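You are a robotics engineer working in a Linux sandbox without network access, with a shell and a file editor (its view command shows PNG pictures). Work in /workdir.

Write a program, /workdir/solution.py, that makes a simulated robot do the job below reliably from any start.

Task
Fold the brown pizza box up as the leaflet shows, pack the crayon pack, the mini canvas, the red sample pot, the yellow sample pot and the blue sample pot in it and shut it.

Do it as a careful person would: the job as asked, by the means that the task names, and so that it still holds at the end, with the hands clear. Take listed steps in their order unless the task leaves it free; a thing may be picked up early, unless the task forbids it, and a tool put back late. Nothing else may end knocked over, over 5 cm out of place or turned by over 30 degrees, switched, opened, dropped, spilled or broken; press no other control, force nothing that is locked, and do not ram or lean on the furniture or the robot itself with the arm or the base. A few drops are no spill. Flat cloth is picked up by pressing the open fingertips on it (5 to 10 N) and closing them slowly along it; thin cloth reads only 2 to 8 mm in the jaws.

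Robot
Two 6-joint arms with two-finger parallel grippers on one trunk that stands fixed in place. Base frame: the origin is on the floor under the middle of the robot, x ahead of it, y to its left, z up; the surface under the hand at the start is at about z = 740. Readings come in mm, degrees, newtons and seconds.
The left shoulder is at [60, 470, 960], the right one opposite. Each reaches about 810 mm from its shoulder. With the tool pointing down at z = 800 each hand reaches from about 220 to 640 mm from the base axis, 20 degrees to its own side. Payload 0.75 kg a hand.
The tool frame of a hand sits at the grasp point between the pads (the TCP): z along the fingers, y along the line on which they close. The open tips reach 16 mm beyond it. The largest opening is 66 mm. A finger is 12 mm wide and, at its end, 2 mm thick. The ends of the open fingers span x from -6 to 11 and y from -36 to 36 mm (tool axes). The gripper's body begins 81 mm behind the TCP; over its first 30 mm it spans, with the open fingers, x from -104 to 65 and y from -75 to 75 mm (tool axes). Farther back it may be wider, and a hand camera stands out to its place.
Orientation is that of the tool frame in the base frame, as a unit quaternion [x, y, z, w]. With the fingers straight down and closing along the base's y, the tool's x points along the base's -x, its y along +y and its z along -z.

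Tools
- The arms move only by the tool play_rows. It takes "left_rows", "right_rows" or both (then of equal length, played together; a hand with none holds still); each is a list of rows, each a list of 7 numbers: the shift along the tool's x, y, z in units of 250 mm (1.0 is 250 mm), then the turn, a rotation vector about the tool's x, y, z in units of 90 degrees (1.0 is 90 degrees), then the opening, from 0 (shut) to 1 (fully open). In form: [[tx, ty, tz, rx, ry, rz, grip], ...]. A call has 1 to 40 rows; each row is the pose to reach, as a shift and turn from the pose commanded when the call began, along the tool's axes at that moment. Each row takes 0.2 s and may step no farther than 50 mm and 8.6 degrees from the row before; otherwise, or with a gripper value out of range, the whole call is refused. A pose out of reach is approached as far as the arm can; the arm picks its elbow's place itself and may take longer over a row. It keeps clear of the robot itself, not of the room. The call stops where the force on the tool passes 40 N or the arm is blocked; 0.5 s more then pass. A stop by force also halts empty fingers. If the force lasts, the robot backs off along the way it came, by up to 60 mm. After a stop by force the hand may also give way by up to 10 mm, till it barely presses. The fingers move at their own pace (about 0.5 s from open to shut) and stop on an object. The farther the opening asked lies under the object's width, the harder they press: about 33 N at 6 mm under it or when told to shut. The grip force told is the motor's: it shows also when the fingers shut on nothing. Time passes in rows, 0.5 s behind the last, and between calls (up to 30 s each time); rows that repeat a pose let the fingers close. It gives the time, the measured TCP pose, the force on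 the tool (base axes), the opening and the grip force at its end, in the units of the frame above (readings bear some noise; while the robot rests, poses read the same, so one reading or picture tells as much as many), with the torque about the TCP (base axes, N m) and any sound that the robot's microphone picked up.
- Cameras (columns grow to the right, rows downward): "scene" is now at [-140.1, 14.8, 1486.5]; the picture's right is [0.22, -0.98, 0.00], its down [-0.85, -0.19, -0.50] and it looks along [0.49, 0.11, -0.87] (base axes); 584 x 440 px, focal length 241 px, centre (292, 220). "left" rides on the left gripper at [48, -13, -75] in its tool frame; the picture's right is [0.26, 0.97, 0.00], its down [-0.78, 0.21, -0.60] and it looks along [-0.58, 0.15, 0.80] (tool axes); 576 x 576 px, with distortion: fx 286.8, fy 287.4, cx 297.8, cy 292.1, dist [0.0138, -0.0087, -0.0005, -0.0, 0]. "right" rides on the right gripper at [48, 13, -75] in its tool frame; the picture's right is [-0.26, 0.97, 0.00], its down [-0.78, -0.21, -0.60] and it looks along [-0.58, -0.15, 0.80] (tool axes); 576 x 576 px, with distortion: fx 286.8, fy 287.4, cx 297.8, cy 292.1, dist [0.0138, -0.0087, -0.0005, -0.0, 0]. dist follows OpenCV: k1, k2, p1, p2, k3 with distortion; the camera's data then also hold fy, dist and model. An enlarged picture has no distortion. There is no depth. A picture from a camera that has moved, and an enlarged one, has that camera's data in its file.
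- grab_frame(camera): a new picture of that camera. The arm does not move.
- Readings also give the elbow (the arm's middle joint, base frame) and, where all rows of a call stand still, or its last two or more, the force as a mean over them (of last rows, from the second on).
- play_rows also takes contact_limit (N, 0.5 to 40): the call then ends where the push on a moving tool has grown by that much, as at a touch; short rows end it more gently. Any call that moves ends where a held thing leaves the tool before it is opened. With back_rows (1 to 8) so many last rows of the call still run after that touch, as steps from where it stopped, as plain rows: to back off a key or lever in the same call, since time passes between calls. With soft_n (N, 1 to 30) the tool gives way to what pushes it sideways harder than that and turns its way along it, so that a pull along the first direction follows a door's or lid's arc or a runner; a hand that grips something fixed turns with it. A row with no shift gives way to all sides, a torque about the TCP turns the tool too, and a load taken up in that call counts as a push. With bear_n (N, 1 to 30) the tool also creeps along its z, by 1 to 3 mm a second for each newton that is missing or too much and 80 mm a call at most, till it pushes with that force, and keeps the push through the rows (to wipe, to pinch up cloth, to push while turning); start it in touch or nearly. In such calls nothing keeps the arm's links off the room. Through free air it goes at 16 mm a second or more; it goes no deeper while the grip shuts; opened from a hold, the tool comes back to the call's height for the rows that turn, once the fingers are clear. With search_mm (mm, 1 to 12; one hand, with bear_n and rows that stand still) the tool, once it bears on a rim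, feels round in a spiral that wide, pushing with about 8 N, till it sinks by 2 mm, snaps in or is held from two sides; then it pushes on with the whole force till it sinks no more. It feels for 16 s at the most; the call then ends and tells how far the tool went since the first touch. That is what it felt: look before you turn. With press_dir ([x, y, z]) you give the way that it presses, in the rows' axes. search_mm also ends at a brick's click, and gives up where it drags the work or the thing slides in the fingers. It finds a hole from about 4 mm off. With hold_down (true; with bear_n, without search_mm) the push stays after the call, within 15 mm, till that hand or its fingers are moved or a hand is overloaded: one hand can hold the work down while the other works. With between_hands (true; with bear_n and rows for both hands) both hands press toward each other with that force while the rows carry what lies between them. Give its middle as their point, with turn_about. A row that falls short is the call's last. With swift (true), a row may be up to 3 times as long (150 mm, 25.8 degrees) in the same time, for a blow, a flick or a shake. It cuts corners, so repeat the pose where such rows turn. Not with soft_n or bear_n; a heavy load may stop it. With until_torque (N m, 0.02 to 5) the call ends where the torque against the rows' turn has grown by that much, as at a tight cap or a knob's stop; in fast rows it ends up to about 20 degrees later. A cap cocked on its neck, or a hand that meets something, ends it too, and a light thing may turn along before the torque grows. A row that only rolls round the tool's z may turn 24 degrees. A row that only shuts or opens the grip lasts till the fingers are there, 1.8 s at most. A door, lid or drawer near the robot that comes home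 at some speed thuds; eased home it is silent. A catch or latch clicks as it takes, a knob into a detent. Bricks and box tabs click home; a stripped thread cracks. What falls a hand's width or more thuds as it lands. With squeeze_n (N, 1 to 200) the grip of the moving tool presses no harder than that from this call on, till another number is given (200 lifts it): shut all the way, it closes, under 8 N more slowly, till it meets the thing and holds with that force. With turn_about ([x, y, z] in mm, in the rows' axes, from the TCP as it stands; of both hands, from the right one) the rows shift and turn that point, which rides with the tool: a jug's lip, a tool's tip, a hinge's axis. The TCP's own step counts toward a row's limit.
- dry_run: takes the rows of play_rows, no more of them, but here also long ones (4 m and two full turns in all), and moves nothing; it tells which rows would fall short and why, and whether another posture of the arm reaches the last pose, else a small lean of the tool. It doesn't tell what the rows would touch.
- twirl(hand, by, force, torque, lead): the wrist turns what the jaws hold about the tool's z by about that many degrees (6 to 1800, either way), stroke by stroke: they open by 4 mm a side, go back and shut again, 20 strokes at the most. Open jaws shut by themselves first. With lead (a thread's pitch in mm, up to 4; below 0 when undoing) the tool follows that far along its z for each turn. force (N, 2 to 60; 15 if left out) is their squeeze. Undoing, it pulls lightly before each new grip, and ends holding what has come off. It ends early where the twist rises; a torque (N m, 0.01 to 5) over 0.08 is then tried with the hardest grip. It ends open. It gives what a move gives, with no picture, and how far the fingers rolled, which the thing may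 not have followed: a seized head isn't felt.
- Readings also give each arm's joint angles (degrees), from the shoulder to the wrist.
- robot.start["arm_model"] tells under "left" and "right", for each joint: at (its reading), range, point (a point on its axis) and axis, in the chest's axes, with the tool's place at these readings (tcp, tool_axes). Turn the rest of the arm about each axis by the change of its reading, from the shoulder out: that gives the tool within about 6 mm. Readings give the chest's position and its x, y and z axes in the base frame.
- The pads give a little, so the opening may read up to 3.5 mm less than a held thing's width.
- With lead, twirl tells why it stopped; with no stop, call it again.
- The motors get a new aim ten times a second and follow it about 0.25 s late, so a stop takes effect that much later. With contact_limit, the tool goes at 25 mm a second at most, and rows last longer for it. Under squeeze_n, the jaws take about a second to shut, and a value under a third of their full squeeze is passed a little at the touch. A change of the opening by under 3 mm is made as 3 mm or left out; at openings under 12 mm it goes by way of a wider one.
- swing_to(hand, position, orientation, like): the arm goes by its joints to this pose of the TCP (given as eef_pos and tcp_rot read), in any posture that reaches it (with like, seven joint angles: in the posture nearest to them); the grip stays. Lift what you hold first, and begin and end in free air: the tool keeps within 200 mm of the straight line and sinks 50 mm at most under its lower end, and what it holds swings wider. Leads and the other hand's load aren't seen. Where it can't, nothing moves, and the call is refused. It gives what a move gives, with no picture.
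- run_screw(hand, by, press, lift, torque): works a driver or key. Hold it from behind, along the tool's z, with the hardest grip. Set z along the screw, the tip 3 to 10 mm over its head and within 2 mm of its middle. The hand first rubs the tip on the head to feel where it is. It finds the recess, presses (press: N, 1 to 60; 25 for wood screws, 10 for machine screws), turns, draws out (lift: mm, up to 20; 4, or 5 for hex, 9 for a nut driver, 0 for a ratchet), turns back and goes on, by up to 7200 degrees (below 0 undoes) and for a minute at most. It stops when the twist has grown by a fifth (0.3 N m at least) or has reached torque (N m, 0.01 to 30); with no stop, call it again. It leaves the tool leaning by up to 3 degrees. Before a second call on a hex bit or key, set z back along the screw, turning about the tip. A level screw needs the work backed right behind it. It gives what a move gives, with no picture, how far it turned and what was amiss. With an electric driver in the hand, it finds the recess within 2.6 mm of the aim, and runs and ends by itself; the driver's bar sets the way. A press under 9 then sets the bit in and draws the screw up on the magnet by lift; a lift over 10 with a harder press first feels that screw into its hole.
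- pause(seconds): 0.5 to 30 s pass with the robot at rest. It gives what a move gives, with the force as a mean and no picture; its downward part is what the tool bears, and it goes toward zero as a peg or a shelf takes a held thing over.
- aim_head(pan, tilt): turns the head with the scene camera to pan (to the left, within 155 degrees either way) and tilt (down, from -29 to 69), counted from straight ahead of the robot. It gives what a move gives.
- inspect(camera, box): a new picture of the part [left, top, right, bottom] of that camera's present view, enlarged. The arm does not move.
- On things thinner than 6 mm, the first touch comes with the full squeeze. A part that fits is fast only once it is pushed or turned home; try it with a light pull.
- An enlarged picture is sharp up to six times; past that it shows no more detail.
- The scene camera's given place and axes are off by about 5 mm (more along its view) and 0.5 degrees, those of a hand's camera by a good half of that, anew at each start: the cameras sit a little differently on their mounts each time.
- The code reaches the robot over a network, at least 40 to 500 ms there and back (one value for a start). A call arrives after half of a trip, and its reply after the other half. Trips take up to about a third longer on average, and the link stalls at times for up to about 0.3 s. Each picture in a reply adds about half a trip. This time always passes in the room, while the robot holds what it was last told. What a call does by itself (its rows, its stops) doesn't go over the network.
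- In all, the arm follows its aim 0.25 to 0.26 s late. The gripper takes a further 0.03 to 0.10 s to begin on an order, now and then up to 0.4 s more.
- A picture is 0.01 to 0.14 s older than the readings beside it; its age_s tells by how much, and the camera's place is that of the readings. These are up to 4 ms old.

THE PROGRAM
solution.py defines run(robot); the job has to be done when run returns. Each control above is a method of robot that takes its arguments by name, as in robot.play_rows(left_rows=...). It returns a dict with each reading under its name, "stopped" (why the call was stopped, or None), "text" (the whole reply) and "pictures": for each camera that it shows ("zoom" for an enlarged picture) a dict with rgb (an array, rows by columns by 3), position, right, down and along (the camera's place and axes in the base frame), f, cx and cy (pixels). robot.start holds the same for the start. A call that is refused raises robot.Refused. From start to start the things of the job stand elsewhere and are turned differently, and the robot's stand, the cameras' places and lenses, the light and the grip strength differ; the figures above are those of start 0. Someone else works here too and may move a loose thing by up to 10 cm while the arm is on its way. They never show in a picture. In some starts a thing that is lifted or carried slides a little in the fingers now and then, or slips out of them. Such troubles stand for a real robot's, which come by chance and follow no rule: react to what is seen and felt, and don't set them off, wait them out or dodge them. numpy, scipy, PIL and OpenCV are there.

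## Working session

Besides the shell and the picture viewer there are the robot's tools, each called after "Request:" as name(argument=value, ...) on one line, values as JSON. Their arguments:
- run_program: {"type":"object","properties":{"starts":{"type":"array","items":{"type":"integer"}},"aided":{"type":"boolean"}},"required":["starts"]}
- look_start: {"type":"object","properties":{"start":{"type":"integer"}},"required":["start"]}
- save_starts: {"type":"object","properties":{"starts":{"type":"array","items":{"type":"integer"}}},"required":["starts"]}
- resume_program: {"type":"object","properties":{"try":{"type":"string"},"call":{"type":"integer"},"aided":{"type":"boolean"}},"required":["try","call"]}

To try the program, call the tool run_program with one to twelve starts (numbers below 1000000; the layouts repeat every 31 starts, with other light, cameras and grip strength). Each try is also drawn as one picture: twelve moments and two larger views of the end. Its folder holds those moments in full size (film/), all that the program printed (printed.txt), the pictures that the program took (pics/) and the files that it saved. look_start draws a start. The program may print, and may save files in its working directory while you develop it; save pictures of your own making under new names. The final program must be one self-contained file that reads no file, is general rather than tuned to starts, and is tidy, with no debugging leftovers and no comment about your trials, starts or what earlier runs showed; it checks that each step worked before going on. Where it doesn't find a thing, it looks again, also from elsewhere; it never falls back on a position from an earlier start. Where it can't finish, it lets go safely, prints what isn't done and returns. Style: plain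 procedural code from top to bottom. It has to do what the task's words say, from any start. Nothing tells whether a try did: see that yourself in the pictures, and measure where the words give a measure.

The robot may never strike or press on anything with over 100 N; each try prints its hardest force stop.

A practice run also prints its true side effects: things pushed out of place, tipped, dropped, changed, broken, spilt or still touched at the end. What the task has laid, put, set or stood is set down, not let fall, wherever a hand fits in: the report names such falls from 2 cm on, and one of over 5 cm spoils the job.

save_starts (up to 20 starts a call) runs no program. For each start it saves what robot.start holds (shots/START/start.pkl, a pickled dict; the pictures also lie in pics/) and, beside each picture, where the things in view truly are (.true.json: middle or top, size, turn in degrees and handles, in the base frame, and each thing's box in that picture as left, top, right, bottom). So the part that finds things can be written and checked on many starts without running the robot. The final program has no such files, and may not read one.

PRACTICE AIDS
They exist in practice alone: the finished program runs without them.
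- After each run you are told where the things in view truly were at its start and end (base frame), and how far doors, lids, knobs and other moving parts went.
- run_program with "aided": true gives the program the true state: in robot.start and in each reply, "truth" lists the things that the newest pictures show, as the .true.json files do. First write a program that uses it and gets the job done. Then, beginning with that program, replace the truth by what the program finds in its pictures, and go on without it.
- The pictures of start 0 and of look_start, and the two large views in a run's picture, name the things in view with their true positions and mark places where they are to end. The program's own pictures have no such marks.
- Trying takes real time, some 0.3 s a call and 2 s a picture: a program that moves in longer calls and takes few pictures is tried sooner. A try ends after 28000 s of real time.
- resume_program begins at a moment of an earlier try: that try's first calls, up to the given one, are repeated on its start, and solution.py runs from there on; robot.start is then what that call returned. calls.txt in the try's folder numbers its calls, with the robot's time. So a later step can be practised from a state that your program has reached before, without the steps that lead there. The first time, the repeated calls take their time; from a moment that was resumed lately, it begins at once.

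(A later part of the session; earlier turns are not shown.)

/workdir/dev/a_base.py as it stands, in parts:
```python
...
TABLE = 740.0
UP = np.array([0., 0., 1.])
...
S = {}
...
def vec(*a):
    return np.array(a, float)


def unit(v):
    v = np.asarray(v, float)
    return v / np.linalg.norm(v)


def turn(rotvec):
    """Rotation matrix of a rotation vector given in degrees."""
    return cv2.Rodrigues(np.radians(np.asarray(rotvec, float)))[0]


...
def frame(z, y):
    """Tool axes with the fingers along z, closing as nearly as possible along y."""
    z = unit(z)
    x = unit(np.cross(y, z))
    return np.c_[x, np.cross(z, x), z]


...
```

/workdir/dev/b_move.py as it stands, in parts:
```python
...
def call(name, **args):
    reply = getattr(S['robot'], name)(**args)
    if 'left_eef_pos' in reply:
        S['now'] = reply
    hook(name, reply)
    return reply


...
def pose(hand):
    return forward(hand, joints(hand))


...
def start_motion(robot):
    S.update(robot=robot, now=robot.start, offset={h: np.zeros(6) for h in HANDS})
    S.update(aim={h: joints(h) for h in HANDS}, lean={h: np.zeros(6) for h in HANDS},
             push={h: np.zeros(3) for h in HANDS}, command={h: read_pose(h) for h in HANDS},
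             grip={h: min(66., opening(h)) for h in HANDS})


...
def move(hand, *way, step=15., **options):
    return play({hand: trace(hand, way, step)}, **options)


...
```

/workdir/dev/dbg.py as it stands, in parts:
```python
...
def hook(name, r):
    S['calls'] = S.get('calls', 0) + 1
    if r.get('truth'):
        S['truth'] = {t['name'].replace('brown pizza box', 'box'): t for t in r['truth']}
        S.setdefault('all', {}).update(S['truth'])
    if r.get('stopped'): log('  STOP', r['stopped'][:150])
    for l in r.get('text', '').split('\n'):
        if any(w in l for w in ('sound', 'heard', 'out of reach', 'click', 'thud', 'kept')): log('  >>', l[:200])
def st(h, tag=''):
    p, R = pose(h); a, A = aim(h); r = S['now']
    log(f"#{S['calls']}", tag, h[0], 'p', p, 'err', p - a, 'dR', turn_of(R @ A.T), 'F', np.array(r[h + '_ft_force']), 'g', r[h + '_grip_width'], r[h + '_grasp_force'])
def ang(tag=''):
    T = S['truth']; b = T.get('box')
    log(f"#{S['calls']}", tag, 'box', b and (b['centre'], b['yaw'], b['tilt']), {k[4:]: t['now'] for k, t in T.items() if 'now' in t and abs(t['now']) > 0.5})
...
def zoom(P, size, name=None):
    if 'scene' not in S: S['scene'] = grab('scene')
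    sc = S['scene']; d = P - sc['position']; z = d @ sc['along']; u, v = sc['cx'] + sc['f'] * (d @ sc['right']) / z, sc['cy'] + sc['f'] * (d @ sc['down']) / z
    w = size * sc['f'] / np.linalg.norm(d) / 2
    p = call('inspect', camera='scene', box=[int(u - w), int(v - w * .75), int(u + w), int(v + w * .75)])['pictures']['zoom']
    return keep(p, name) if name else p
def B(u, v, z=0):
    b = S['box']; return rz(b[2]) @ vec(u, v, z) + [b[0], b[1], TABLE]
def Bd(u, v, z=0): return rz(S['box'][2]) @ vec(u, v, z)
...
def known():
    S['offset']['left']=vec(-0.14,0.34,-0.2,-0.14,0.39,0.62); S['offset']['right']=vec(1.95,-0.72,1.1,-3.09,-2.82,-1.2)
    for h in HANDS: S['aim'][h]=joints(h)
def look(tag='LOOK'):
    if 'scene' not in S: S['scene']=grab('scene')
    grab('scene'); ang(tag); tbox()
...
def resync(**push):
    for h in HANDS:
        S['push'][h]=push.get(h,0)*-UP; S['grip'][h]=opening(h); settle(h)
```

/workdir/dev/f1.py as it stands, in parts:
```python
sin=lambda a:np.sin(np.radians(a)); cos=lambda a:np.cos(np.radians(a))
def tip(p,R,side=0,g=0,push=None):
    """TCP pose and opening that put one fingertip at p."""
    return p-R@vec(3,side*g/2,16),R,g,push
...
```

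```bash
cd /workdir; cat dev/a_base.py dev/b_move.py dev/dbg.py
```

```text
import re
import time
import cv2
import numpy as np
from scipy.spatial.transform import Rotation

HANDS = ('left', 'right')
SIDE = {'left': -1, 'right': 1}
TABLE = 740.0
UP = np.array([0., 0., 1.])
DOWN = np.diag([-1., 1., -1.])
S = {}


class GiveUp(Exception):
    """A step cannot be done."""


# ---------------------------------------------------------------- geometry

def vec(*a):
    return np.array(a, float)


def unit(v):
    v = np.asarray(v, float)
    return v / np.linalg.norm(v)


def turn(rotvec):
    """Rotation matrix of a rotation vector given in degrees."""
    return cv2.Rodrigues(np.radians(np.asarray(rotvec, float)))[0]


def turn_of(R):
    return np.degrees(Rotation.from_matrix(R).as_rotvec())


def rx(a):
    c, s = np.cos(np.radians(a)), np.sin(np.radians(a))
    return np.array([[1, 0, 0], [0, c, -s], [0, s, c]])


def ry(a):
    c, s = np.cos(np.radians(a)), np.sin(np.radians(a))
    return np.array([[c, 0, s], [0, 1, 0], [-s, 0, c]])


def rz(a):
    c, s = np.cos(np.radians(a)), np.sin(np.radians(a))
    return np.array([[c, -s, 0], [s, c, 0], [0, 0, 1]])


def heading(v):
    return np.degrees(np.arctan2(v[1], v[0]))


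def wrap(a):
    return (a + 180) % 360 - 180


def frame(z, y):
    """Tool axes with the fingers along z, closing as nearly as possible along y."""
    z = unit(z)
    x = unit(np.cross(y, z))
    return np.c_[x, np.cross(z, x), z]


# ---------------------------------------------------------------- arm model

LIMITS = np.array([[-175, 175], [-104, 70], [2, 178], [-175, 175], [-105, 126], [-175, 175]], float)
FLANGE = np.array([[0, 0, 1], [0, 1, 0], [-1, 0, 0.]])
STIFFNESS = vec(2.6, 3.5, 5.5, 1.3, 2.4, 1.0)
UPPER_ARM, FOREARM, HAND = vec(60, 0, 300), 300., 200.


def shoulder(hand):
    return vec(60, -470 * SIDE[hand], 960)


def chain(hand, q):
    """A point and the axis of each joint, and the TCP's place and axes."""
    s, sh = SIDE[hand], shoulder(hand)
    R1 = rz(s * q[0])
    R2 = R1 @ ry(q[1])
    R3 = R2 @ ry(q[2] - 90)
    R4 = R3 @ rx(s * q[3])
    R5 = R4 @ ry(q[4])
    R6 = R5 @ rx(s * q[5])
    elbow = sh + R2 @ UPPER_ARM
    wrist = elbow + R3[:, 0] * FOREARM
    axes = np.array([s * UP, R1[:, 1], R1[:, 1], s * R3[:, 0], R4[:, 1], s * R5[:, 0]])
    return np.array([sh, sh, elbow, wrist, wrist, wrist]), axes, wrist + HAND * R6[:, 0], R6 @ FLANGE


def forward(hand, q):
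    return chain(hand, q)[2:]


def inverse(hand, p, R, flip=False):
    """Joint angles (elbow up) for a TCP pose, or None beyond the arm's length."""
    s = SIDE[hand]
    d = p - HAND * R[:, 2] - shoulder(hand)
    r, a = np.hypot(d[0], d[1]), np.linalg.norm(UPPER_ARM)
    far = np.hypot(r, d[2])
    c = (a * a + far * far - FOREARM ** 2) / (2 * a * far)
    if abs(c) > 1:
        return None
    rise = np.arctan2(d[2], r) + np.arccos(c)
    q1 = np.degrees(np.arctan2(UPPER_ARM[2], UPPER_ARM[0]) - rise)
    pitch = -np.degrees(np.arctan2(d[2] - a * np.sin(rise), r - a * np.cos(rise)))
    M = (rz(heading(d)) @ ry(pitch)).T @ R @ FLANGE.T
    f = -1 if flip else 1
    return vec(s * heading(d), q1, pitch - q1 + 90,
               s * np.degrees(np.arctan2(f * M[1, 0], -f * M[2, 0])),
               f * np.degrees(np.arccos(np.clip(M[0, 0], -1, 1))),
               s * np.degrees(np.arctan2(f * M[0, 1], f * M[0, 2])))


def joint_room(q):
    return -99. if q is None else min((q - LIMITS[:, 0]).min(), (LIMITS[:, 1] - q).min())


def friction_band(hand, q):
    """Middle and half width of the lead that the command needs over each joint to move it."""
    points, axes, p, R = chain(hand, q)
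    lever = -np.cross(p - 120 * R[:, 2] - points, UP)
    lever = (lever * axes).sum(1) / 300
    middle = vec(0, -0.13 - 0.90 * lever[1], -0.2 * lever[2], -2.4 * lever[3], -0.07 - 1.2 * lever[4], 0)
    return middle, vec(0.18, 0.62 + 0.34 * abs(lever[1]), 0.42, 0.2, 0.27, 0.2)


# ---------------------------------------------------------------- motion

def call(name, **args):
    reply = getattr(S['robot'], name)(**args)
    if 'left_eef_pos' in reply:
        S['now'] = reply
    hook(name, reply)
    return reply


def read_pose(hand):
    now = S['now']
    return np.array(now[hand + '_eef_pos'], float), Rotation.from_quat(now[hand + '_tcp_rot']).as_matrix()


def read_joints(hand):
    return np.delete(np.array(S['now'][hand + '_joint angles'], float), 2)


def joints(hand):
    """The joint angles as they are believed truly to be."""
    return read_joints(hand) + S['offset'][hand]


def pose(hand):
    return forward(hand, joints(hand))


def aim(hand):
    return forward(hand, S['aim'][hand])


def opening(hand):
    return S['now'][hand + '_grip_width']


def start_motion(robot):
    S.update(robot=robot, now=robot.start, offset={h: np.zeros(6) for h in HANDS})
    S.update(aim={h: joints(h) for h in HANDS}, lean={h: np.zeros(6) for h in HANDS},
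             push={h: np.zeros(3) for h in HANDS}, command={h: read_pose(h) for h in HANDS},
             grip={h: min(66., opening(h)) for h in HANDS})


def command_for(hand, q, lean, push=np.zeros(3)):
    """The pose to command so that the joints stand at q while the fingertips exert the push."""
    middle, half = friction_band(hand, q)
    points, axes, p, R = chain(hand, q)
    torque = (np.cross(p + 16 * R[:, 2] - points, push) * axes).sum(1) / 1000
    return forward(hand, q - S['offset'][hand] + middle + half * lean + torque / STIFFNESS)


def trace(hand, way, step=15.):
    """Joint angles, openings and pushes along straight lines through (place, axes, opening, push) points."""
    q, grip, push = S['aim'][hand], S['grip'][hand], S['push'][hand]
    p0, R0 = forward(hand, q)
    steps = []
    for point in way:
        p, R, g, f = [old if new is None else new
                      for old, new in zip((p0, R0, grip, np.zeros(3)), tuple(point) + (None,) * 3)]
        swing = turn_of(R0.T @ R)
        n = max(1, int(np.ceil(max(np.linalg.norm(p - p0) / step, np.linalg.norm(swing) / min(5.5, step / 2.5),
                                   np.linalg.norm(f - push) / 6) - 1e-6)))
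        for t in np.arange(1, n + 1) / n:
            new = inverse(hand, p0 + t * (p - p0), R0 @ turn(t * swing), q[4] < 0)
            if joint_room(new) < 0 or abs(new - q).max() > 40:
                raise GiveUp('the %s arm cannot follow its way' % hand)
            q = new
            steps.append((q, grip + t * (g - grip), push + t * (f - push)))
        p0, R0, grip, push = p, R, g, f
    return steps


def commands(hand, track, length, rest):
    """Poses to command along a joint track, each joint led by its friction."""
    q, lean = S['aim'][hand], S['lean'][hand]
    track = track + [track[-1]] * (length - len(track) + (2 if rest else 0))
    result = []
    for i, (new, grip, push) in enumerate(track):
        lean = np.clip(lean + (new - q) / 0.12, -1, 1) * (i < length + 1)
        q = new
        result.append(command_for(hand, q, lean, push) + (grip, q, lean, push))
    return result


def rows_to(hand, poses):
    """Rows from the pose last commanded, with steps put in where the first pose is far off."""
    p0, R0 = S['command'][hand]
    return [np.r_[R0.T @ (p - p0) / 250, turn_of(R0.T @ R) / 90, np.clip(g / 66, 0, 1)].tolist() for p, R, g, *_ in poses]


def play(tracks, rest=True, **options):
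    """Play joint tracks. Returns why it was stopped, if it was."""
    length = max(len(t) for t in tracks.values())
    todo = {h: commands(h, t, length, rest) for h, t in tracks.items()}
    for attempt in range(40):
        count = min(40, len(todo[next(iter(todo))]))
        if count == 0:
            return None
        reply = call('play_rows', **{h + '_rows': rows_to(h, todo[h][:count]) for h in todo}, **options)
        why = reply['stopped']
        row = re.search(r'row (\d+)', why or '')
        done = min(count, int(row.group(1))) if row else count
        for h in todo:
            p, R, S['grip'][h], S['aim'][h], S['lean'][h], S['push'][h] = todo[h][done - 1]
            S['command'][h] = p, R
            todo[h] = todo[h][done:]
        if why:
            harmless = 'held thing' in why and not S.get('carrying')
            for h in HANDS:
                if h in todo and not harmless:
                    S['aim'][h], S['lean'][h], S['push'][h] = joints(h), np.zeros(6), np.zeros(3)
                settle(h)
            if not harmless:
                return why
    return 'stopped too often'


def settle(hand):
    """Command the hand's aim as an absolute pose."""
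    q = S['aim'][hand]
    place, axes = command_for(hand, q, S['lean'][hand], S['push'][hand])
    call('swing_to', hand=hand, position=place.tolist(), orientation=Rotation.from_matrix(axes).as_quat().tolist(),
         like=np.insert(q - S['offset'][hand], 2, 0).tolist())
    S['command'][hand] = place, axes


def move(hand, *way, step=15., **options):
    return play({hand: trace(hand, way, step)}, **options)


def jump(hand, p, R, *_):
    """A free move by the joints."""
    S['aim'][hand], S['lean'][hand], S['push'][hand] = inverse(hand, p, R), np.zeros(6), np.zeros(3)
    settle(hand)


import pickle, builtins
np.set_printoptions(precision=1, suppress=True, linewidth=200)
_LOG = []
def log(*a):
    if not _LOG: _LOG.append(open('log.txt', 'a'))
    builtins.print(*a, file=_LOG[0], flush=True)
def hook(name, r):
    S['calls'] = S.get('calls', 0) + 1
    if r.get('truth'):
        S['truth'] = {t['name'].replace('brown pizza box', 'box'): t for t in r['truth']}
        S.setdefault('all', {}).update(S['truth'])
    if r.get('stopped'): log('  STOP', r['stopped'][:150])
    for l in r.get('text', '').split('\n'):
        if any(w in l for w in ('sound', 'heard', 'out of reach', 'click', 'thud', 'kept')): log('  >>', l[:200])
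def st(h, tag=''):
    p, R = pose(h); a, A = aim(h); r = S['now']
    log(f"#{S['calls']}", tag, h[0], 'p', p, 'err', p - a, 'dR', turn_of(R @ A.T), 'F', np.array(r[h + '_ft_force']), 'g', r[h + '_grip_width'], r[h + '_grasp_force'])
def ang(tag=''):
    T = S['truth']; b = T.get('box')
    log(f"#{S['calls']}", tag, 'box', b and (b['centre'], b['yaw'], b['tilt']), {k[4:]: t['now'] for k, t in T.items() if 'now' in t and abs(t['now']) > 0.5})
def keep(pic, name):
    pickle.dump(dict(pic=pic, r={k: v for k, v in S['now'].items() if k != 'pictures'}, truth=S.get('truth')), open(name + '.pkl', 'wb'))
    return pic
def grab(c, name=None):
    p = call('grab_frame', camera=c)['pictures'][c]
    return keep(p, name) if name else p
def zoom(P, size, name=None):
    if 'scene' not in S: S['scene'] = grab('scene')
    sc = S['scene']; d = P - sc['position']; z = d @ sc['along']; u, v = sc['cx'] + sc['f'] * (d @ sc['right']) / z, sc['cy'] + sc['f'] * (d @ sc['down']) / z
    w = size * sc['f'] / np.linalg.norm(d) / 2
    p = call('inspect', camera='scene', box=[int(u - w), int(v - w * .75), int(u + w), int(v + w * .75)])['pictures']['zoom']
    return keep(p, name) if name else p
def B(u, v, z=0):
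    b = S['box']; return rz(b[2]) @ vec(u, v, z) + [b[0], b[1], TABLE]
def Bd(u, v, z=0): return rz(S['box'][2]) @ vec(u, v, z)
def tbox():
    b = S['all'].get('box')
    if b: S['box'] = vec(b['centre'][0], b['centre'][1], b['yaw'])
def known():
    S['offset']['left']=vec(-0.14,0.34,-0.2,-0.14,0.39,0.62); S['offset']['right']=vec(1.95,-0.72,1.1,-3.09,-2.82,-1.2)
    for h in HANDS: S['aim'][h]=joints(h)
def look(tag='LOOK'):
    if 'scene' not in S: S['scene']=grab('scene')
    grab('scene'); ang(tag); tbox()
def A(name): return S['all']['box '+name]['now']
def resync(**push):
    for h in HANDS:
        S['push'][h]=push.get(h,0)*-UP; S['grip'][h]=opening(h); settle(h)
```

```bash
cd /workdir; cat dev/f1.py dev/f2.py dev/f3.py dev/f4.py dev/f5.py dev/f6.py dev/e25.py
```

```text
sin=lambda a:np.sin(np.radians(a)); cos=lambda a:np.cos(np.radians(a))
def tip(p,R,side=0,g=0,push=None):
    """TCP pose and opening that put one fingertip at p."""
    return p-R@vec(3,side*g/2,16),R,g,push
def away(h,p): return unit((p-shoulder(h))*[1,1,0])
def pin(h,c,tilt=30,force=18,toward=None):
    r=away(h,c) if toward is None else toward
    R=frame(sin(tilt)*r-cos(tilt)*UP,r*(1 if h=='right' else -1))
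    jump(h,*tip(c+70*UP,R)); move(h,tip(c+12*UP,R),tip(c-1*UP,R),tip(c-1*UP,R,push=-force*UP),step=8,squeeze_n=200); st(h,'pin')
def unpin(h):
    p,R=pose(h); move(h,(p+2*UP,R),(p+70*UP,R),step=12)
def drag(h,goal,at=(0,30)):
    c=B(*at); pin(h,c,0,12); p,R=aim(h)
    d=vec(goal[0]-S['box'][0],goal[1]-S['box'][1],0)
    move(h,(p+d*1.04,R,0,-12*UP+4*unit(d)),step=8); unpin(h); look()
def plough(h,H,n,L,s,lean=8,top=155,N=5,skew=0):
    R=turn(np.cross(UP,n)*-lean)@frame(-UP*cos(skew)+Bd(0,-1)*sin(skew),s*n)
    def at(x,z,f=None): return tip(H+x*n+z*UP,R,-s,66,f)
    def arc(a,r,f=None): return at(-r*cos(a),r*sin(a),f)
    jump(h,*at(-L-8,40)); move(h,at(-L-8,10),at(-L-8,-2,-2*UP),step=6); st(h,'down')
    move(h,at(-L,-2,-2*UP+n),at(-L+2,-2,-2*UP+N*n),step=3); st(h,'edge'); ang()
    for a in(10,25,45):
        move(h,arc(a,L-2,N*(cos(a)*n-sin(a)*UP)),step=4); st(h,f'arc{a}'); ang()
    for x,z in((-20,36),(0,36),(18,30),(30,20),(-36*cos(top),36*sin(top)+2)):
        move(h,at(x,z),step=6); st(h,f'{x,z}'); ang()
    move(h,at(18,30),at(-20,40),at(-25,65),step=10); look()
def insist(h,point,most=14,times=3):
    """Lean on until the hand has got to the point."""
    p,R,g=point[:3]; extra=np.zeros(3)
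    for k in range(times):
        extra=extra+p-pose(h)[0]; extra*=min(1,most/max(1e-6,np.linalg.norm(extra)))
        move(h,(p+extra,R,g),step=4)
def over(h,H,n,s,skew,top=152):
    R=frame(-UP*cos(skew)+Bd(0,-1)*sin(skew),s*n)
    def at(x,z,f=None): return tip(H+x*n+z*UP,R,-s,66,f)
    jump(h,*at(-28,80)); move(h,at(-28,38),at(0,36),at(18,30),at(-34*cos(top),34*sin(top)+1),step=8)
    insist(h,at(-34*cos(top),34*sin(top)+1)); st(h); ang('over')
    move(h,at(18,30),at(-20,38),at(-20,80),step=12); ang('rest')
def ear(h,su,sv,s,skew=22,end=22):
    O=B(91*su,92.2*sv); a=Bd(-su,0); b=Bd(0,-sv)
    R=frame(-UP*cos(skew)+b*sin(skew),s*a)
    def outer(x,y,g,z=13): return tip(O+x*a+y*b+z*UP,R,-s,g)
    def inner(x,y,g,z=13): return tip(O+x*a+y*b+z*UP,R,s,g)
    jump(h,*outer(-27,-45,66,75)); move(h,outer(-27,-45,66,70),outer(-27,-45,66))
    for w in(outer(0,-47,66),outer(18,-43,60),outer(33,-30,55),outer(42,-10,30),outer(42,-10,0),inner(42,-10,60),inner(42,12,49),inner(32,30,36),inner(end,40,end+1.5)):
        move(h,w,step=8); ang()
    st(h); call('pause',seconds=3); zoom(O,250)
    move(h,inner(32,30,40),inner(42,12,50),inner(42,-12,55),inner(42,-12,55,75),step=12); look()
WATCH=('front wall','top','inner','right front ear','right side')
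def ang(tag=''):
    T = S['all']; b = T.get('box')
    log(f"#{S['calls']}", tag, b and (b['centre'][:2], b['yaw'], b['tilt']), T.get('box lid',{}).get('centre'), {k[4:]: t['now'] for k, t in T.items() if 'now' in t and any(w in k for w in WATCH)})
def sidelift(h,H,n,m,r,w,s,N=8,top=48,follow=.2,grow=12):
    """n: inward across the hinge, m: the way of the push along the hinge, w: half width"""
    ax=np.cross(UP,n)
    def at(a,out=0,dz=0,f=None):
        R=turn(ax*a*follow)@turn(np.cross(UP,m)*-np.interp(a,[12,40],[6,6+grow]))@frame(-UP,s*m)
        return tip(H+r*(-cos(a)*n+sin(a)*UP)-(w+out)*m+dz*UP,R,-s,66,f)
    jump(h,*at(0,6,30)); move(h,at(0,6,6),at(0,6,-1,-5*UP),step=6)
    move(h,at(0,0,0,-3*UP+2*m),at(0,0,0,-2*UP+N*m),at(0,0,0,N*m),step=3); st(h,'edge'); ang()
    for a in(1,14,24,33,40,top):
        move(h,at(a,0,0,N*m+1.5*(cos(a)*UP+sin(a)*n)),step=4,rest=False); ang(a)
    st(h); call('pause',seconds=2)
    move(h,at(top,14),at(top,14,50)); look()
def steer(h,point,guess=None,gain=.6,most=16,near=2.0,times=3,step=6):
    """Go to a point against a load, learning the push that it takes."""
    p,R,g=point[:3]; f=S['push'][h] if guess is None else guess
    for k in range(times):
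        why=move(h,(p,R,g,f),step=step)
        miss=p+16*R[:,2]-(pose(h)[0]+16*pose(h)[1][:,2])
        if why or np.linalg.norm(miss)<near: break
        f=f+gain*miss; f*=min(1,most/np.linalg.norm(f))
    return why
def raise_flap(h,H,n,L,s,skew_dir,skew,top,lean=5.5,N=9,name=None):
    ax=np.cross(UP,n); R0=frame(-UP*cos(skew)+skew_dir*sin(skew),s*n)
    def at(x,z,f=None,t=lean): return tip(H+x*n+z*UP,turn(ax*-t)@R0,-s,66,f)
    def arc(a,r,f=None): return at(-r*cos(a),r*sin(a),f,max(0,lean-.5*a) if a>99 else lean-.0*a)
    for k in range(4):
        jump(h,*at(-L-7,35)); move(h,at(-L-7,8),at(-L-7,-1,-5*UP),step=6)
        move(h,at(-L,0,-3*UP+2*n),at(-L,0,-2*UP+N*n),at(-L,0,N*n),step=3); st(h,'edge')
        move(h,*[arc(a,L,N*(cos(a)*n-sin(a)*UP)*np.interp(a,[16,45],[1,.5])+1.5*UP) for a in(2,8,16,30,45)],step=4); ang('lift')
        if A(name)>25: break
        move(h,at(-L-12,40)); look()
    r=L-14
    move(h,at(-20,r,None,2),at(0,r,None,0),at(r*.5,r*.85,None,0),at(-r*cos(top),r*sin(top)+1,-3*UP*(top>120),0),step=7); call('pause',seconds=2); ang('over'); st(h)
    move(h,at(r*.5,r*.85,None,0),at(-25,r+2,None,0),at(-28,80,None,0),step=10); look()
def tip_now(h,side):
    p,R=pose(h); return p+R@vec(3,side*opening(h)/2,16)
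def lean_for(h,d):
    """Lead the joints' friction for a motion along d."""
    p,R=aim(h); S['lean'][h]=np.clip((inverse(h,p+d,R,S['aim'][h][4]<0)-S['aim'][h])/.02,-1,1)
def fine():
    T=S['all']; b=np.array(T['box']['centre'][:2]); l=np.array(T['box lid']['centre'][:2])
    S['box']=vec(*b,heading(l-b)-90)
def feel_edge(h,E,n,R,side,gap=3.5):
    """Slide a fingertip over the table to the card's edge near E."""
    def at(x,z,f=None): return tip(E+x*n+z*UP,R,side,66,f)
    jump(h,*at(-gap,40)); move(h,at(-gap,12),at(-gap,4),at(-gap,-1,-3*UP),step=10); seq=[tip_now(h,side)]
    for k in range(5):
        S['aim'][h]=joints(h); p,Q=pose(h); lean_for(h,n)
        move(h,(p,Q,66,10*n-4.5*UP),step=3); seq.append(tip_now(h,side))
        if (seq[-1]-seq[-2])@n<.6 and seq[-1][2]<seq[0][2]+.5: break
    log('feel',*[np.r_[(q-E)@n,q[2]-TABLE] for q in seq])
    S['aim'][h]=joints(h); lean_for(h,n)
    return seq[-1]
def fold(h,H,n,L,s,skew_dir,skew,top,name=None,N=9,hold=2):
    ax=np.cross(UP,n); R0=frame(-UP*cos(skew)+skew_dir*sin(skew),s*n); R=turn(ax*-6)@R0
    for k in range(4):
        E=feel_edge(h,H-L*n,n,R,-s); H1=E+L*n; Q=pose(h)[1]
        def arc(a,f): return tip(H1-L*cos(a)*n+L*sin(a)*UP,Q,-s,66,f)
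        move(h,arc(0,N*n-2*UP),*[arc(a,N*(cos(a)*n-sin(a)*UP)*np.interp(a,[16,45],[1,.6])+1.5*UP) for a in(2,8,16,30,45)],step=4); ang('lift')
        r=np.linalg.norm(tip_now(h,-s)-H1); log('radius',r-L)
        if A(name)>25: break
        move(h,tip(H-(L+12)*n+40*UP,R,-s,66)); look()
    r=L-14
    def at(x,z,f=None): return tip(H1+x*n+z*UP,R0,-s,66,f)
    way=[at(-20,r),at(0,r)]+[at(-r*cos(a),r*sin(a)+1,-3*UP*(a>120)) for a in np.linspace(115,top,3)]
    move(h,*way,step=7); steer(h,way[-1],most=10); call('pause',seconds=hold); ang('over'); st(h)
    move(h,at(r*.6,r*.85),at(-25,r+2),at(-28,80),step=10); look()
def crease(h,H,n,s,z=12,hold=2):
    R0=frame(-UP,s*n)
    def at(x,z,f=None): return tip(H+x*n+z*UP,R0,-s,66,f)
    jump(h,*at(-35,80)); move(h,at(-35,30),at(0,30),at(20,24),at(30,16,-3*UP),at(33,z,-3*UP),step=7); call('pause',seconds=hold); ang('flat'); st(h)
    move(h,at(20,28),at(-25,32),at(-28,80),step=10); look()
def shut():
    h='right'; R=frame(-UP,Bd(0,1))
    jump(h,*tip(B(0,-92.2,110),R,0,40)); move(h,tip(B(0,-92.2,70),R,0,40),tip(B(0,-92.2,26),R,0,40)); move(h,tip(B(0,-92.2,26),R,0,0),squeeze_n=200); move(h,tip(B(0,-92.2,26),R,0,0,-10*UP)); look(); fine()
    h='left'; H=B(0,94.6); n=Bd(0,-1); ax=np.cross(UP,n); m=Bd(1,0)
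    R0=turn(ax*-28)@turn(np.cross(UP,m)*(A('left lid wing')-90)*.7)@frame(-UP,-m); off=87.5+15*cos(A('left lid wing'))
    def held(a,g,up=0): 
        Q=turn(ax*a); return tip(H+Q@(-170*n-off*m+15*UP-up*R0[:,2]),Q@R0,0,g)
    jump(h,*held(0,50,80)); move(h,held(0,50,50),held(0,50)); move(h,held(0,0))
    move(h,*[held(a,0) for a in(10,20,30,40,50,60,70)]); call('pause',seconds=2); ang('up')
    move(h,*[held(a,0) for a in(60,50,40,30,24)]); move(h,held(24,50)); move(h,held(24,50,50)); ang('let go')
    R0=frame(-UP,-m)
    def at(x,z,t,f=None): return tip(H+x*n+z*UP,turn(ax*-t)@R0,0,0,f)
    def back(a): return at(-205*cos(a)-5*sin(a),205*sin(a)-5*cos(a),48)
    def lid(a,t,f=None): return at(150*sin(a)-5*cos(a),53+150*cos(a)+5*sin(a),t,f)
    jump(h,*at(-280,170,48)); move(h,at(-280,20,48),at(-205,20,48),back(20),back(30)); ang('under')
    p,R=aim('right'); move(h,back(50),back(70),back(86)); call('pause',seconds=2); move(h,back(70),back(55),back(38),step=10); ang('set')
    move('right',(p,R,40)); move('right',(p+70*UP,R,40),(p+70*UP-70*Bd(0,1),R,0))
    R=frame(sin(35)*Bd(0,1)-cos(35)*UP,Bd(1,0)); move('right',tip(B(0,-130,80),R,0,66),tip(B(0,-115,25),R,0,66),tip(B(0,-101,25),R,0,66))
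    move(h,back(55),back(70),back(86),lid(15,45)); zoom(B(0,0,50),400)
    for a in (30,38,45,52,60,70,80,86):
        move(h,lid(a,np.interp(a,[30,80],[45,25])),step=8); ang(a)
        if a in(38,52,70): zoom(B(0,0,50),300)
    move(h,at(160,49,25,-5*UP+n),step=5); ang('press'); st(h); call('pause',seconds=5)
    p,R=pose(h); move(h,(p+20*UP,R),step=5); ang('up'); move(h,(p+120*UP,R)); look(); zoom(B(0,0,50),300)
    for k in range(3): call('pause',seconds=20); ang('later')
SPOTS={'crayon pack':(-24,-31,50),'mini canvas':(-32,35,51),'red sample pot':(52,-38,34),'yellow sample pot':(56,12,34),'blue sample pot':(28,45,34)}
def pack():
    h='right'
    for name,(u,v,w) in SPOTS.items():
        look(); fine(); t=S['all'][name]; c=vec(*t['centre'][:2],TABLE); r=away(h,c); far=np.linalg.norm((c-shoulder(h))[:2])
        tilt=float(np.clip((far-540)*.4,0,35))
        a=r if 'pot' in name else rz(t['yaw'])@vec(0,1,0)
        a=a*np.sign(a@r); b=Bd(1,0)
        def tool(a): return frame(sin(tilt)*a-cos(tilt)*UP,np.cross(UP,a))
        R=tool(a); jump(h,*tip(c+90*UP,R,0,66)); move(h,tip(c+50*UP,R,0,66),tip(c+6*UP,R,0,66),step=10); move(h,tip(c+6*UP,R,0,0),squeeze_n=12); st(h,name)
        z=tip_now(h,0)[2]-TABLE
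        move(h,tip(c+90*UP,R,0,0)); Q=tool(b); g=B(u,v); move(h,tip(g+90*UP,Q,0,0),step=25); st(h); move(h,tip(g+30*UP,Q,0,0),tip(g+(z+1.6)*UP,Q,0,0),step=8); st(h)
        move(h,tip(g+(z+1.6)*UP,Q,0,w+7)); move(h,tip(g+100*UP,Q,0,w+7)); look(); t=S['all'][name]; log(name,rz(-S['box'][2])@(vec(*t['centre'])-B(0,0)),t['yaw'],t.get('tilt'))
    zoom(B(0,0),300)
def lid_up():
    h='right'; R=frame(-UP,Bd(0,1))
    jump(h,*tip(B(0,-92.2,110),R,0,30)); move(h,tip(B(0,-92.2,70),R,0,30),tip(B(0,-92.2,30),R,0,30)); move(h,tip(B(0,-92.2,30),R,0,0),squeeze_n=200); move(h,tip(B(0,-92.2,30),R,0,0,-10*UP)); look(); fine()
    h='left'; H=B(0,94.6); n=Bd(0,-1); ax=np.cross(UP,n); m=Bd(1,0)
    R0=turn(ax*-28)@frame(-UP,-m); off=87.5
    def held(a,g,up=0): 
        Q=turn(ax*a); return tip(H+Q@(-170*n-off*m+15*UP-up*R0[:,2]),Q@R0,0,g)
    jump(h,*held(0,50,80)); move(h,held(0,50,50),held(0,50)); move(h,held(0,0))
    move(h,*[held(a,0) for a in(10,20,30,40,50,60,70)]); call('pause',seconds=1); ang('up')
    move(h,*[held(a,0) for a in(60,50,40,30,24)]); move(h,held(24,50)); move(h,held(24,50,50)); ang('let go')
    R0=frame(-UP,-m)
    def at(x,z,t,f=None): return tip(H+x*n+z*UP,turn(ax*-t)@R0,0,0,f)
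    def back(a): return at(-205*cos(a)-5*sin(a),205*sin(a)-5*cos(a),48)
    def lid(a,s,t=48): return at(s*sin(a)-3*cos(a),53+s*cos(a)+3*sin(a),t)
    jump(h,*at(-290,170,48)); move(h,at(-290,20,48),at(-205,20,48),back(20),back(30)); ang('under')
    p,R=aim('right'); move(h,back(50),back(70),back(86)); move(h,back(70),back(55),back(38),step=10); ang('set')
    move('right',(p,R,30)); move('right',(p+70*UP,R,30),(p+70*UP-70*Bd(0,1),R,0))
    R=frame(sin(45)*Bd(0,1)-cos(45)*UP,Bd(1,0)); move('right',tip(B(0,-130,80),R,0,66),tip(B(0,-115,35),R,0,66),tip(B(0,-100,35),R,0,66))
    move(h,back(55),back(70),back(86),lid(15,150))
    for a,s in ((30,140),(40,125),(50,110),(60,95),(67,85)):
        move(h,lid(a,s),step=8); ang(a)
    zoom(B(0,0,50),400)
def tuck():
    T=S['all']; n=Bd(0,-1); ax=np.cross(UP,n); m=Bd(1,0); H=vec(*T['box front wall']['centre'][:2],TABLE)-189*n
    def cage(phi,s,d,t,up=0,f=None,g=66):
        e=cos(phi)*n+sin(phi)*UP; k=sin(phi)*n-cos(phi)*UP
        R=turn(ax*t)@frame(-UP,-n)
        return tip(H+53*UP+s*e+d*k+up*UP,R,-1,g,f)
    def left(x,z,t=48): return tip(H+x*n+z*UP,turn(ax*-t)@frame(-UP,-m))
    h='right'; p,R=aim(h); move(h,(p+45*n,R),(p+55*n+120*UP,R)); jump(h,*cage(23,215,27,2,60)); move(h,cage(23,215,27,2,30),cage(23,208,27,2),step=8); ang('cage'); zoom(B(0,0,50),400)
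    move('left',left(40,110),left(-20,80),left(-15,38),left(-2,38),step=10); ang('behind')
    for w in((22,190,27,3),(21,172,27,4,0,-2*n),(16,172,27,9,0,-2*n),(13,172,26,11,0,-2*n-UP),(9,174,22,11,0,-n-2*UP),(7,196,18,10,0,-2*UP),(3,202,24,19,0,-2*UP),(-1.5,202,26,25,0,-4*UP)):
        move(h,cage(*w),step=5); ang(w[:2])
        if w[0] in(21,13,7): zoom(B(0,-40,50),300)
    p,R=pose(h); move(h,(p+15*UP,R),step=5); ang('up'); move(h,(p+100*UP+20*n,R)); ang('clear')
    move('left',left(3,38),step=2); ang('touch')
    for k in range(4): call('pause',seconds=5); ang()
    move('left',left(-30,38),left(-40,150)); look(); zoom(B(0,0,50),300)
WATCH=('lid','back wall')
def run(robot):
    start_motion(robot); hook('',robot.start); known(); resync(); look(); S['box']=vec(360,-28.5,-12); lid_up(); tuck()
```

View /workdir/pics/a.png

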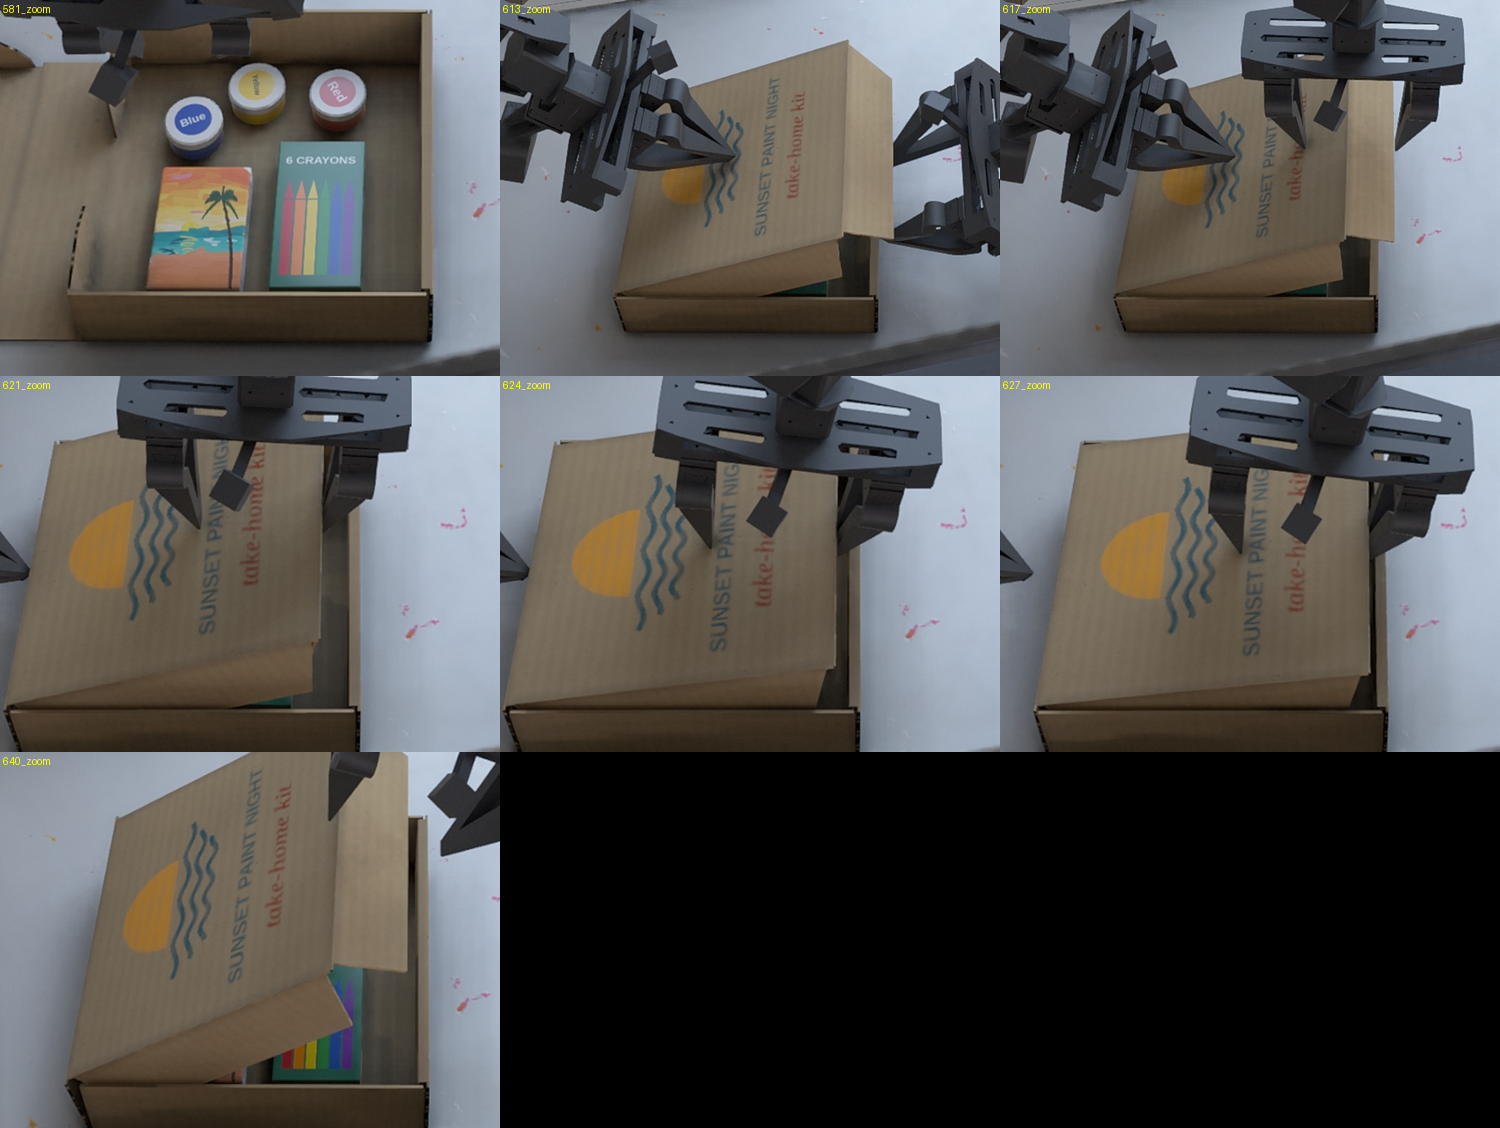

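```bash
cd /workdir; cat runs/068_start1/log.txt | sed "s/left /L/g; s/right /R/g; s/'//g" | cut -c1-250 | tail -32; tail -45 runs/068_start1/calls.txt | cut -c1-120
```

```text
#5 LOOK ([360.0, -29.0], -12.0, 0) None {back wall: 0.0, lid flap: 65.0}
#10 LOOK ([360.0, -26.0], -12.0, 0) [410.0, 204.0, 741.0] {back wall: 0.0, lid flap: 64.9, Llid wing: 90.3, lid: -0.0}
#15 up ([360.0, -27.0], -12.0, 0) [392.0, 118.0, 875.0] {back wall: 0.0, lid flap: 64.9, Llid wing: 89.8, lid: 6.1}
#18 let go ([360.0, -27.0], -12.0, 0) [409.0, 201.0, 779.0] {back wall: 0.0, lid flap: 64.9, Llid wing: 89.7, lid: -1.9}
#20 under ([360.0, -27.0], -12.0, 0) [405.0, 183.0, 820.0] {back wall: 0.0, lid flap: 64.8, Llid wing: 89.7, lid: 1.2, Rlid wing: 92.2}
#22 set ([360.0, -27.0], -12.0, 0) [403.0, 173.0, 833.0] {back wall: 0.0, lid flap: 64.8, Llid wing: 89.7, lid: 1.7, Rlid wing: 92.1}
#27 30 ([361.0, -22.0], -12.0, 0) [371.0, 26.0, 872.0] {back wall: 39.1, lid flap: 64.8, Llid wing: 89.6, lid: 29.1, Rlid wing: 92.1}
#28 40 ([361.0, -22.0], -12.0, 0) [369.0, 14.0, 864.0] {back wall: 39.1, lid flap: 64.8, Llid wing: 89.6, lid: 38.6, Rlid wing: 92.1}
#29 50 ([361.0, -22.0], -12.0, 0) [367.0, 3.0, 853.0] {back wall: 90.5, lid flap: 64.7, Llid wing: 89.6, lid: 48.1, Rlid wing: 92.1}
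#30 60 ([361.0, -22.0], -12.0, 0) [365.0, -6.0, 841.0] {back wall: 90.5, lid flap: 64.6, Llid wing: 89.6, lid: 58.1, Rlid wing: 92.1}
#31 67 ([361.0, -22.0], -12.0, 0) [364.0, -11.0, 831.0] {back wall: 90.5, lid flap: 64.6, Llid wing: 89.6, lid: 65.0, Rlid wing: 92.1}
#35 cage ([361.0, -22.0], -12.0, 0) [363.0, -12.0, 829.0] {back wall: 90.5, lid flap: 64.6, Llid wing: 89.6, lid: 66.2, Rlid wing: 92.1}
#37 behind ([360.0, -24.0], -12.0, 0) [363.0, -14.0, 830.0] {back wall: 90.5, lid flap: 64.6, Llid wing: 89.6, lid: 65.6, Rlid wing: 92.1}
#38 (22, 190) ([360.0, -24.0], -12.0, 0) [362.0, -15.0, 828.0] {back wall: 90.5, lid flap: 80.7, Llid wing: 89.6, lid: 67.3, Rlid wing: 92.1}
#39 (21, 172) ([361.0, -25.0], -12.0, 0) [363.0, -14.0, 826.0] {back wall: 89.2, lid flap: 118.3, Llid wing: 89.6, lid: 69.8, Rlid wing: 92.1}
#41 (16, 172) ([361.0, -25.0], -12.0, 0) [362.0, -17.0, 817.0] {back wall: 89.0, lid flap: 118.2, Llid wing: 89.6, lid: 75.7, Rlid wing: 92.1}
#42 (13, 172) ([360.0, -25.0], -12.0, 0) [362.0, -18.0, 813.0] {back wall: 88.9, lid flap: 117.1, Llid wing: 89.6, lid: 78.6, Rlid wing: 92.1}
#44 (9, 174) ([360.0, -25.0], -12.0, 0) [362.0, -18.0, 809.0] {back wall: 87.6, lid flap: 120.0, Llid wing: 89.6, lid: 82.4, Rlid wing: 92.1}
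#45 (7, 196) ([357.0, -39.0], -12.0, 0) [358.0, -35.0, 810.0] {back wall: 90.5, lid flap: 119.8, Llid wing: 89.6, lid: 79.1, Rlid wing: 92.1}
#47 (3, 202) ([354.0, -47.0], -12.0, 0) [355.0, -41.0, 801.0] {back wall: 87.4, lid flap: 109.0, Llid wing: 89.6, lid: 87.5, Rlid wing: 92.1}
#48 (-1.5, 202) ([354.0, -46.0], -12.0, 0) [356.0, -40.0, 802.0] {back wall: 87.4, lid flap: 123.9, Llid wing: 89.6, lid: 87.2, Rlid wing: 92.1}
#49 up ([357.0, -34.0], -12.0, 0) [359.0, -26.0, 811.0] {back wall: 86.9, lid flap: 101.2, Llid wing: 89.6, lid: 81.4, Rlid wing: 92.1}
#50 clear ([357.0, -34.0], -12.0, 0) [363.0, -8.0, 846.0] {back wall: 83.9, lid flap: 72.1, Llid wing: 89.6, lid: 60.1, Rlid wing: 91.9}
#51 touch ([357.0, -34.0], -12.0, 0) [363.0, -8.0, 846.0] {back wall: 83.9, lid flap: 72.1, Llid wing: 89.6, lid: 60.1, Rlid wing: 91.9}
#52  ([357.0, -34.0], -12.0, 0) [363.0, -8.0, 846.0] {back wall: 83.9, lid flap: 72.1, Llid wing: 89.6, lid: 60.1, Rlid wing: 91.9}
#53  ([357.0, -34.0], -12.0, 0) [363.0, -8.0, 846.0] {back wall: 83.9, lid flap: 72.1, Llid wing: 89.6, lid: 60.1, Rlid wing: 91.9}
#54  ([357.0, -34.0], -12.0, 0) [363.0, -8.0, 846.0] {back wall: 83.9, lid flap: 72.1, Llid wing: 89.6, lid: 60.1, Rlid wing: 91.9}
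#55  ([357.0, -34.0], -12.0, 0) [363.0, -8.0, 846.0] {back wall: 83.9, lid flap: 72.1, Llid wing: 89.6, lid: 60.1, Rlid wing: 91.9}
#57 LOOK ([357.0, -34.0], -12.0, 0) [363.0, -8.0, 846.0] {back wall: 83.8, lid flap: 72.1, Llid wing: 89.6, lid: 60.0, Rlid wing: 91.9}
523 994.9 s play_rows
524 996.5 s pause
525 1000.3 s play_rows
526 1001.9 s play_rows
527 1003.7 s play_rows
528 1005.3 s swing_to
529 1010.9 s play_rows
530 1014.8 s play_rows
531 1019.7 s play_rows
532 1021.1 s play_rows
533 1024.1 s play_rows
534 1029.9 s play_rows
535 1034.3 s play_rows
536 1036.3 s play_rows
537 1038.0 s play_rows
538 1039.8 s play_rows
539 1041.4 s play_rows
540 1042.8 s play_rows
541 1042.9 s inspect
542 1046.3 s play_rows
543 1048.5 s swing_to
544 1051.3 s play_rows
545 1051.4 s inspect
546 1056.2 s play_rows
547 1058.2 s play_rows
548 1060.0 s play_rows
549 1060.1 s inspect
550 1061.7 s play_rows
551 1063.1 s play_rows
552 1063.2 s inspect
553 1064.6 s play_rows
554 1066.6 s play_rows
555 1066.7 s inspect
556 1068.7 s play_rows
557 1070.5 s play_rows
558 1072.9 s play_rows
559 1075.1 s play_rows
560 1076.7 s play_rows
561 1082.2 s pause
562 1087.8 s pause
563 1093.4 s pause
564 1099.0 s pause
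565 1102.2 s play_rows
566 1102.3 s grab_frame
567 1102.4 s inspect
```

```bash
cd /workdir; cat > dev/e26.py <<'E'
def tuck2(su=147,sl=177):
    T=S['all']; n=Bd(0,-1); ax=np.cross(UP,n); m=Bd(1,0); H=vec(*T['box front wall']['centre'][:2],TABLE)-186.7*n
    def cage(phi,s,d,f=None):
        e=cos(phi)*n+sin(phi)*UP; k=sin(phi)*n-cos(phi)*UP
        a=H+53*UP+su*e-1*k; b=H+53*UP+s*e+d*k; y=unit(a-b)
        R=frame(np.cross(y,ax)*np.sign(-np.cross(y,ax)[2]),y)
        return tip(b,R,-1,min(66,np.linalg.norm(a-b)),f)
    def left(x,z,t=48): return tip(H+x*n+z*UP,turn(ax*-t)@frame(-UP,-m))
    h='right'; S['carrying']=False
    for w in((22,192,27),(21,sl,28,-2*n),(16,sl,28,-2*n),(12,sl+1,27,-2*n-UP),(8,sl+2,20,-n-2*UP),(7,200,15,-2*UP),(3,208,2,-2*UP),(-1.5,210,-6,-4*UP)):
        move(h,cage(*w),step=5); ang(w[:2]); st(h)
        if w[0] in(12,7): zoom(B(0,-40,50),300)
    p,R=pose(h); move(h,(p+15*UP,R),step=5); ang('up'); move(h,(p+100*UP+20*n,R)); ang('clear')
    move('left',left(6,38),step=2); ang('touch')
    for k in range(2): call('pause',seconds=5); ang()
    move('left',left(-30,38),left(-40,150)); look(); zoom(B(0,0,50),300)
WATCH=('lid','back wall')
def run(robot):
    start_motion(robot); hook('',robot.start); known(); resync(); look(); S['box']=vec(360,-24,-12); tuck2()
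E
./mk.sh dev/a_base.py dev/b_move.py dev/dbg.py dev/f1.py dev/f2.py dev/f3.py dev/f6.py dev/e26.py
```

```text
(no output)
```

Request:
resume_program(try="runs/068_start1", call=547, aided=true)

```text
start 1: the program ran to its end; ended at 1098 s after 22 calls; force stops 0; side effects: none; picture: runs/069_start1/film.png
truly, at the start (base frame, mm): brown pizza box middle [380.0, 59.0, 741.0], turned -8.0 degrees; crayon pack middle [418.0, -220.0, 748.0], turned -6.0 degrees; brown pizza box inside top [380.0, 60.0, 742.0], turned -8.0 degrees; mini canvas middle [317.0, -277.0, 748.0], turned -21.0 degrees; red sample pot middle [566.0, -125.0, 749.0], turned -114.0 degrees; yellow sample pot middle [537.0, -236.0, 749.0], turned -144.0 degrees; blue sample pot middle [608.0, -263.0, 749.0], turned -45.0 degrees; brown pizza box front wall middle [362.0, -61.0, 741.0], turned to -0.0 degrees (shut 90.0, open 0.0); brown pizza box left side middle [264.0, 76.0, 741.0], turned to -0.0 degrees (shut 90.0, open 0.0); brown pizza box wall top middle [358.0, -89.0, 741.0], turned to -0.0 degrees (shut 90.0, open 0.0); brown pizza box left front ear middle [246.0, -44.0, 741.0], turned to -0.0 degrees (shut 90.0, open 0.0); brown pizza box right side middle [495.0, 42.0, 741.0], turned to 0.0 degrees (shut 90.0, open 0.0); brown pizza box inner wall middle [354.0, -116.0, 741.0], turned to -0.0 degrees (shut 90.0, open 0.0); brown pizza box back wall middle [397.0, 178.0, 741.0], turned to -0.0 degrees (shut 90.0, open 0.0); brown pizza box right front ear middle [477.0, -78.0, 741.0], turned to -0.0 degrees (shut 90.0, open 0.0); brown pizza box left back ear middle [282.0, 195.0, 741.0], turned to 0.0 degrees (shut 90.0, open 0.0)
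truly, at the end (base frame, mm): brown pizza box middle [357.0, -37.0, 741.0], turned -12.0 degrees; brown pizza box inside top [357.0, -35.0, 742.0], turned -12.0 degrees; brown pizza box wall top middle [338.0, -127.0, 793.0], turned to 90.8 degrees (shut 90.0, open 0.0); brown pizza box inner wall middle [339.0, -124.0, 767.0], turned to 88.4 degrees (shut 90.0, open 0.0); brown pizza box front wall middle [338.0, -129.0, 767.0], turned to 89.5 degrees (shut 90.0, open 0.0); brown pizza box lid flap middle [339.0, -122.0, 765.0], turned to 88.0 degrees (shut 90.0, open 0.0); brown pizza box back wall middle [376.0, 56.0, 767.0], turned to 89.7 degrees (shut 90.0, open 0.0); brown pizza box lid middle [358.0, -33.0, 790.0], turned to 92.2 degrees (shut 90.0, open 0.0); brown pizza box left front ear middle [277.0, -114.0, 767.0], turned to 89.6 degrees (shut 90.0, open 0.0); brown pizza box left back ear middle [314.0, 67.0, 767.0], turned to 89.6 degrees (shut 90.0, open 0.0); brown pizza box right lid wing middle [442.0, -54.0, 769.0], turned to 92.1 degrees (shut 90.0, open 0.0); brown pizza box left lid wing middle [271.0, -18.0, 769.0], turned to 89.6 degrees (shut 90.0, open 0.0); brown pizza box right side middle [446.0, -55.0, 767.0], turned to 89.3 degrees (shut 90.0, open 0.0); brown pizza box left side middle [268.0, -18.0, 767.0], turned to 89.3 degrees (shut 90.0, open 0.0); box leaflet middle [730.0, 80.0, 873.0], turned -90.0 degrees
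truly, parts that move: brown pizza box front wall turns from 90 (shut) to 0 (open) degrees: -0 at the start, -0 to 89.7 on the way, 89.5 at the end; brown pizza box left side turns from 90 (shut) to 0 (open) degrees: -0 at the start, -0 to 89.3 on the way, 89.3 at the end; brown pizza box wall top turns from 90 (shut) to 0 (open) degrees: -0 at the start, -0 to 91.8 on the way, 90.8 at the end; brown pizza box left front ear turns from 90 (shut) to 0 (open) degrees: -0 at the start, -0 to 89.6 on the way, 89.6 at the end; brown pizza box right side turns from 90 (shut) to 0 (open) degrees: 0 at the start, 0 to 89.3 on the way, 89.3 at the end; brown pizza box inner wall turns from 90 (shut) to 0 (open) degrees: -0 at the start, -0 to 89.2 on the way, 88.4 at the end; brown pizza box back wall turns from 90 (shut) to 0 (open) degrees: -0 at the start, -0 to 90.5 on the way, 89.7 at the end; brown pizza box right front ear turns from 90 (shut) to 0 (open) degrees: -0 at the start, -0 to 89.6 on the way, 89.6 at the end
```

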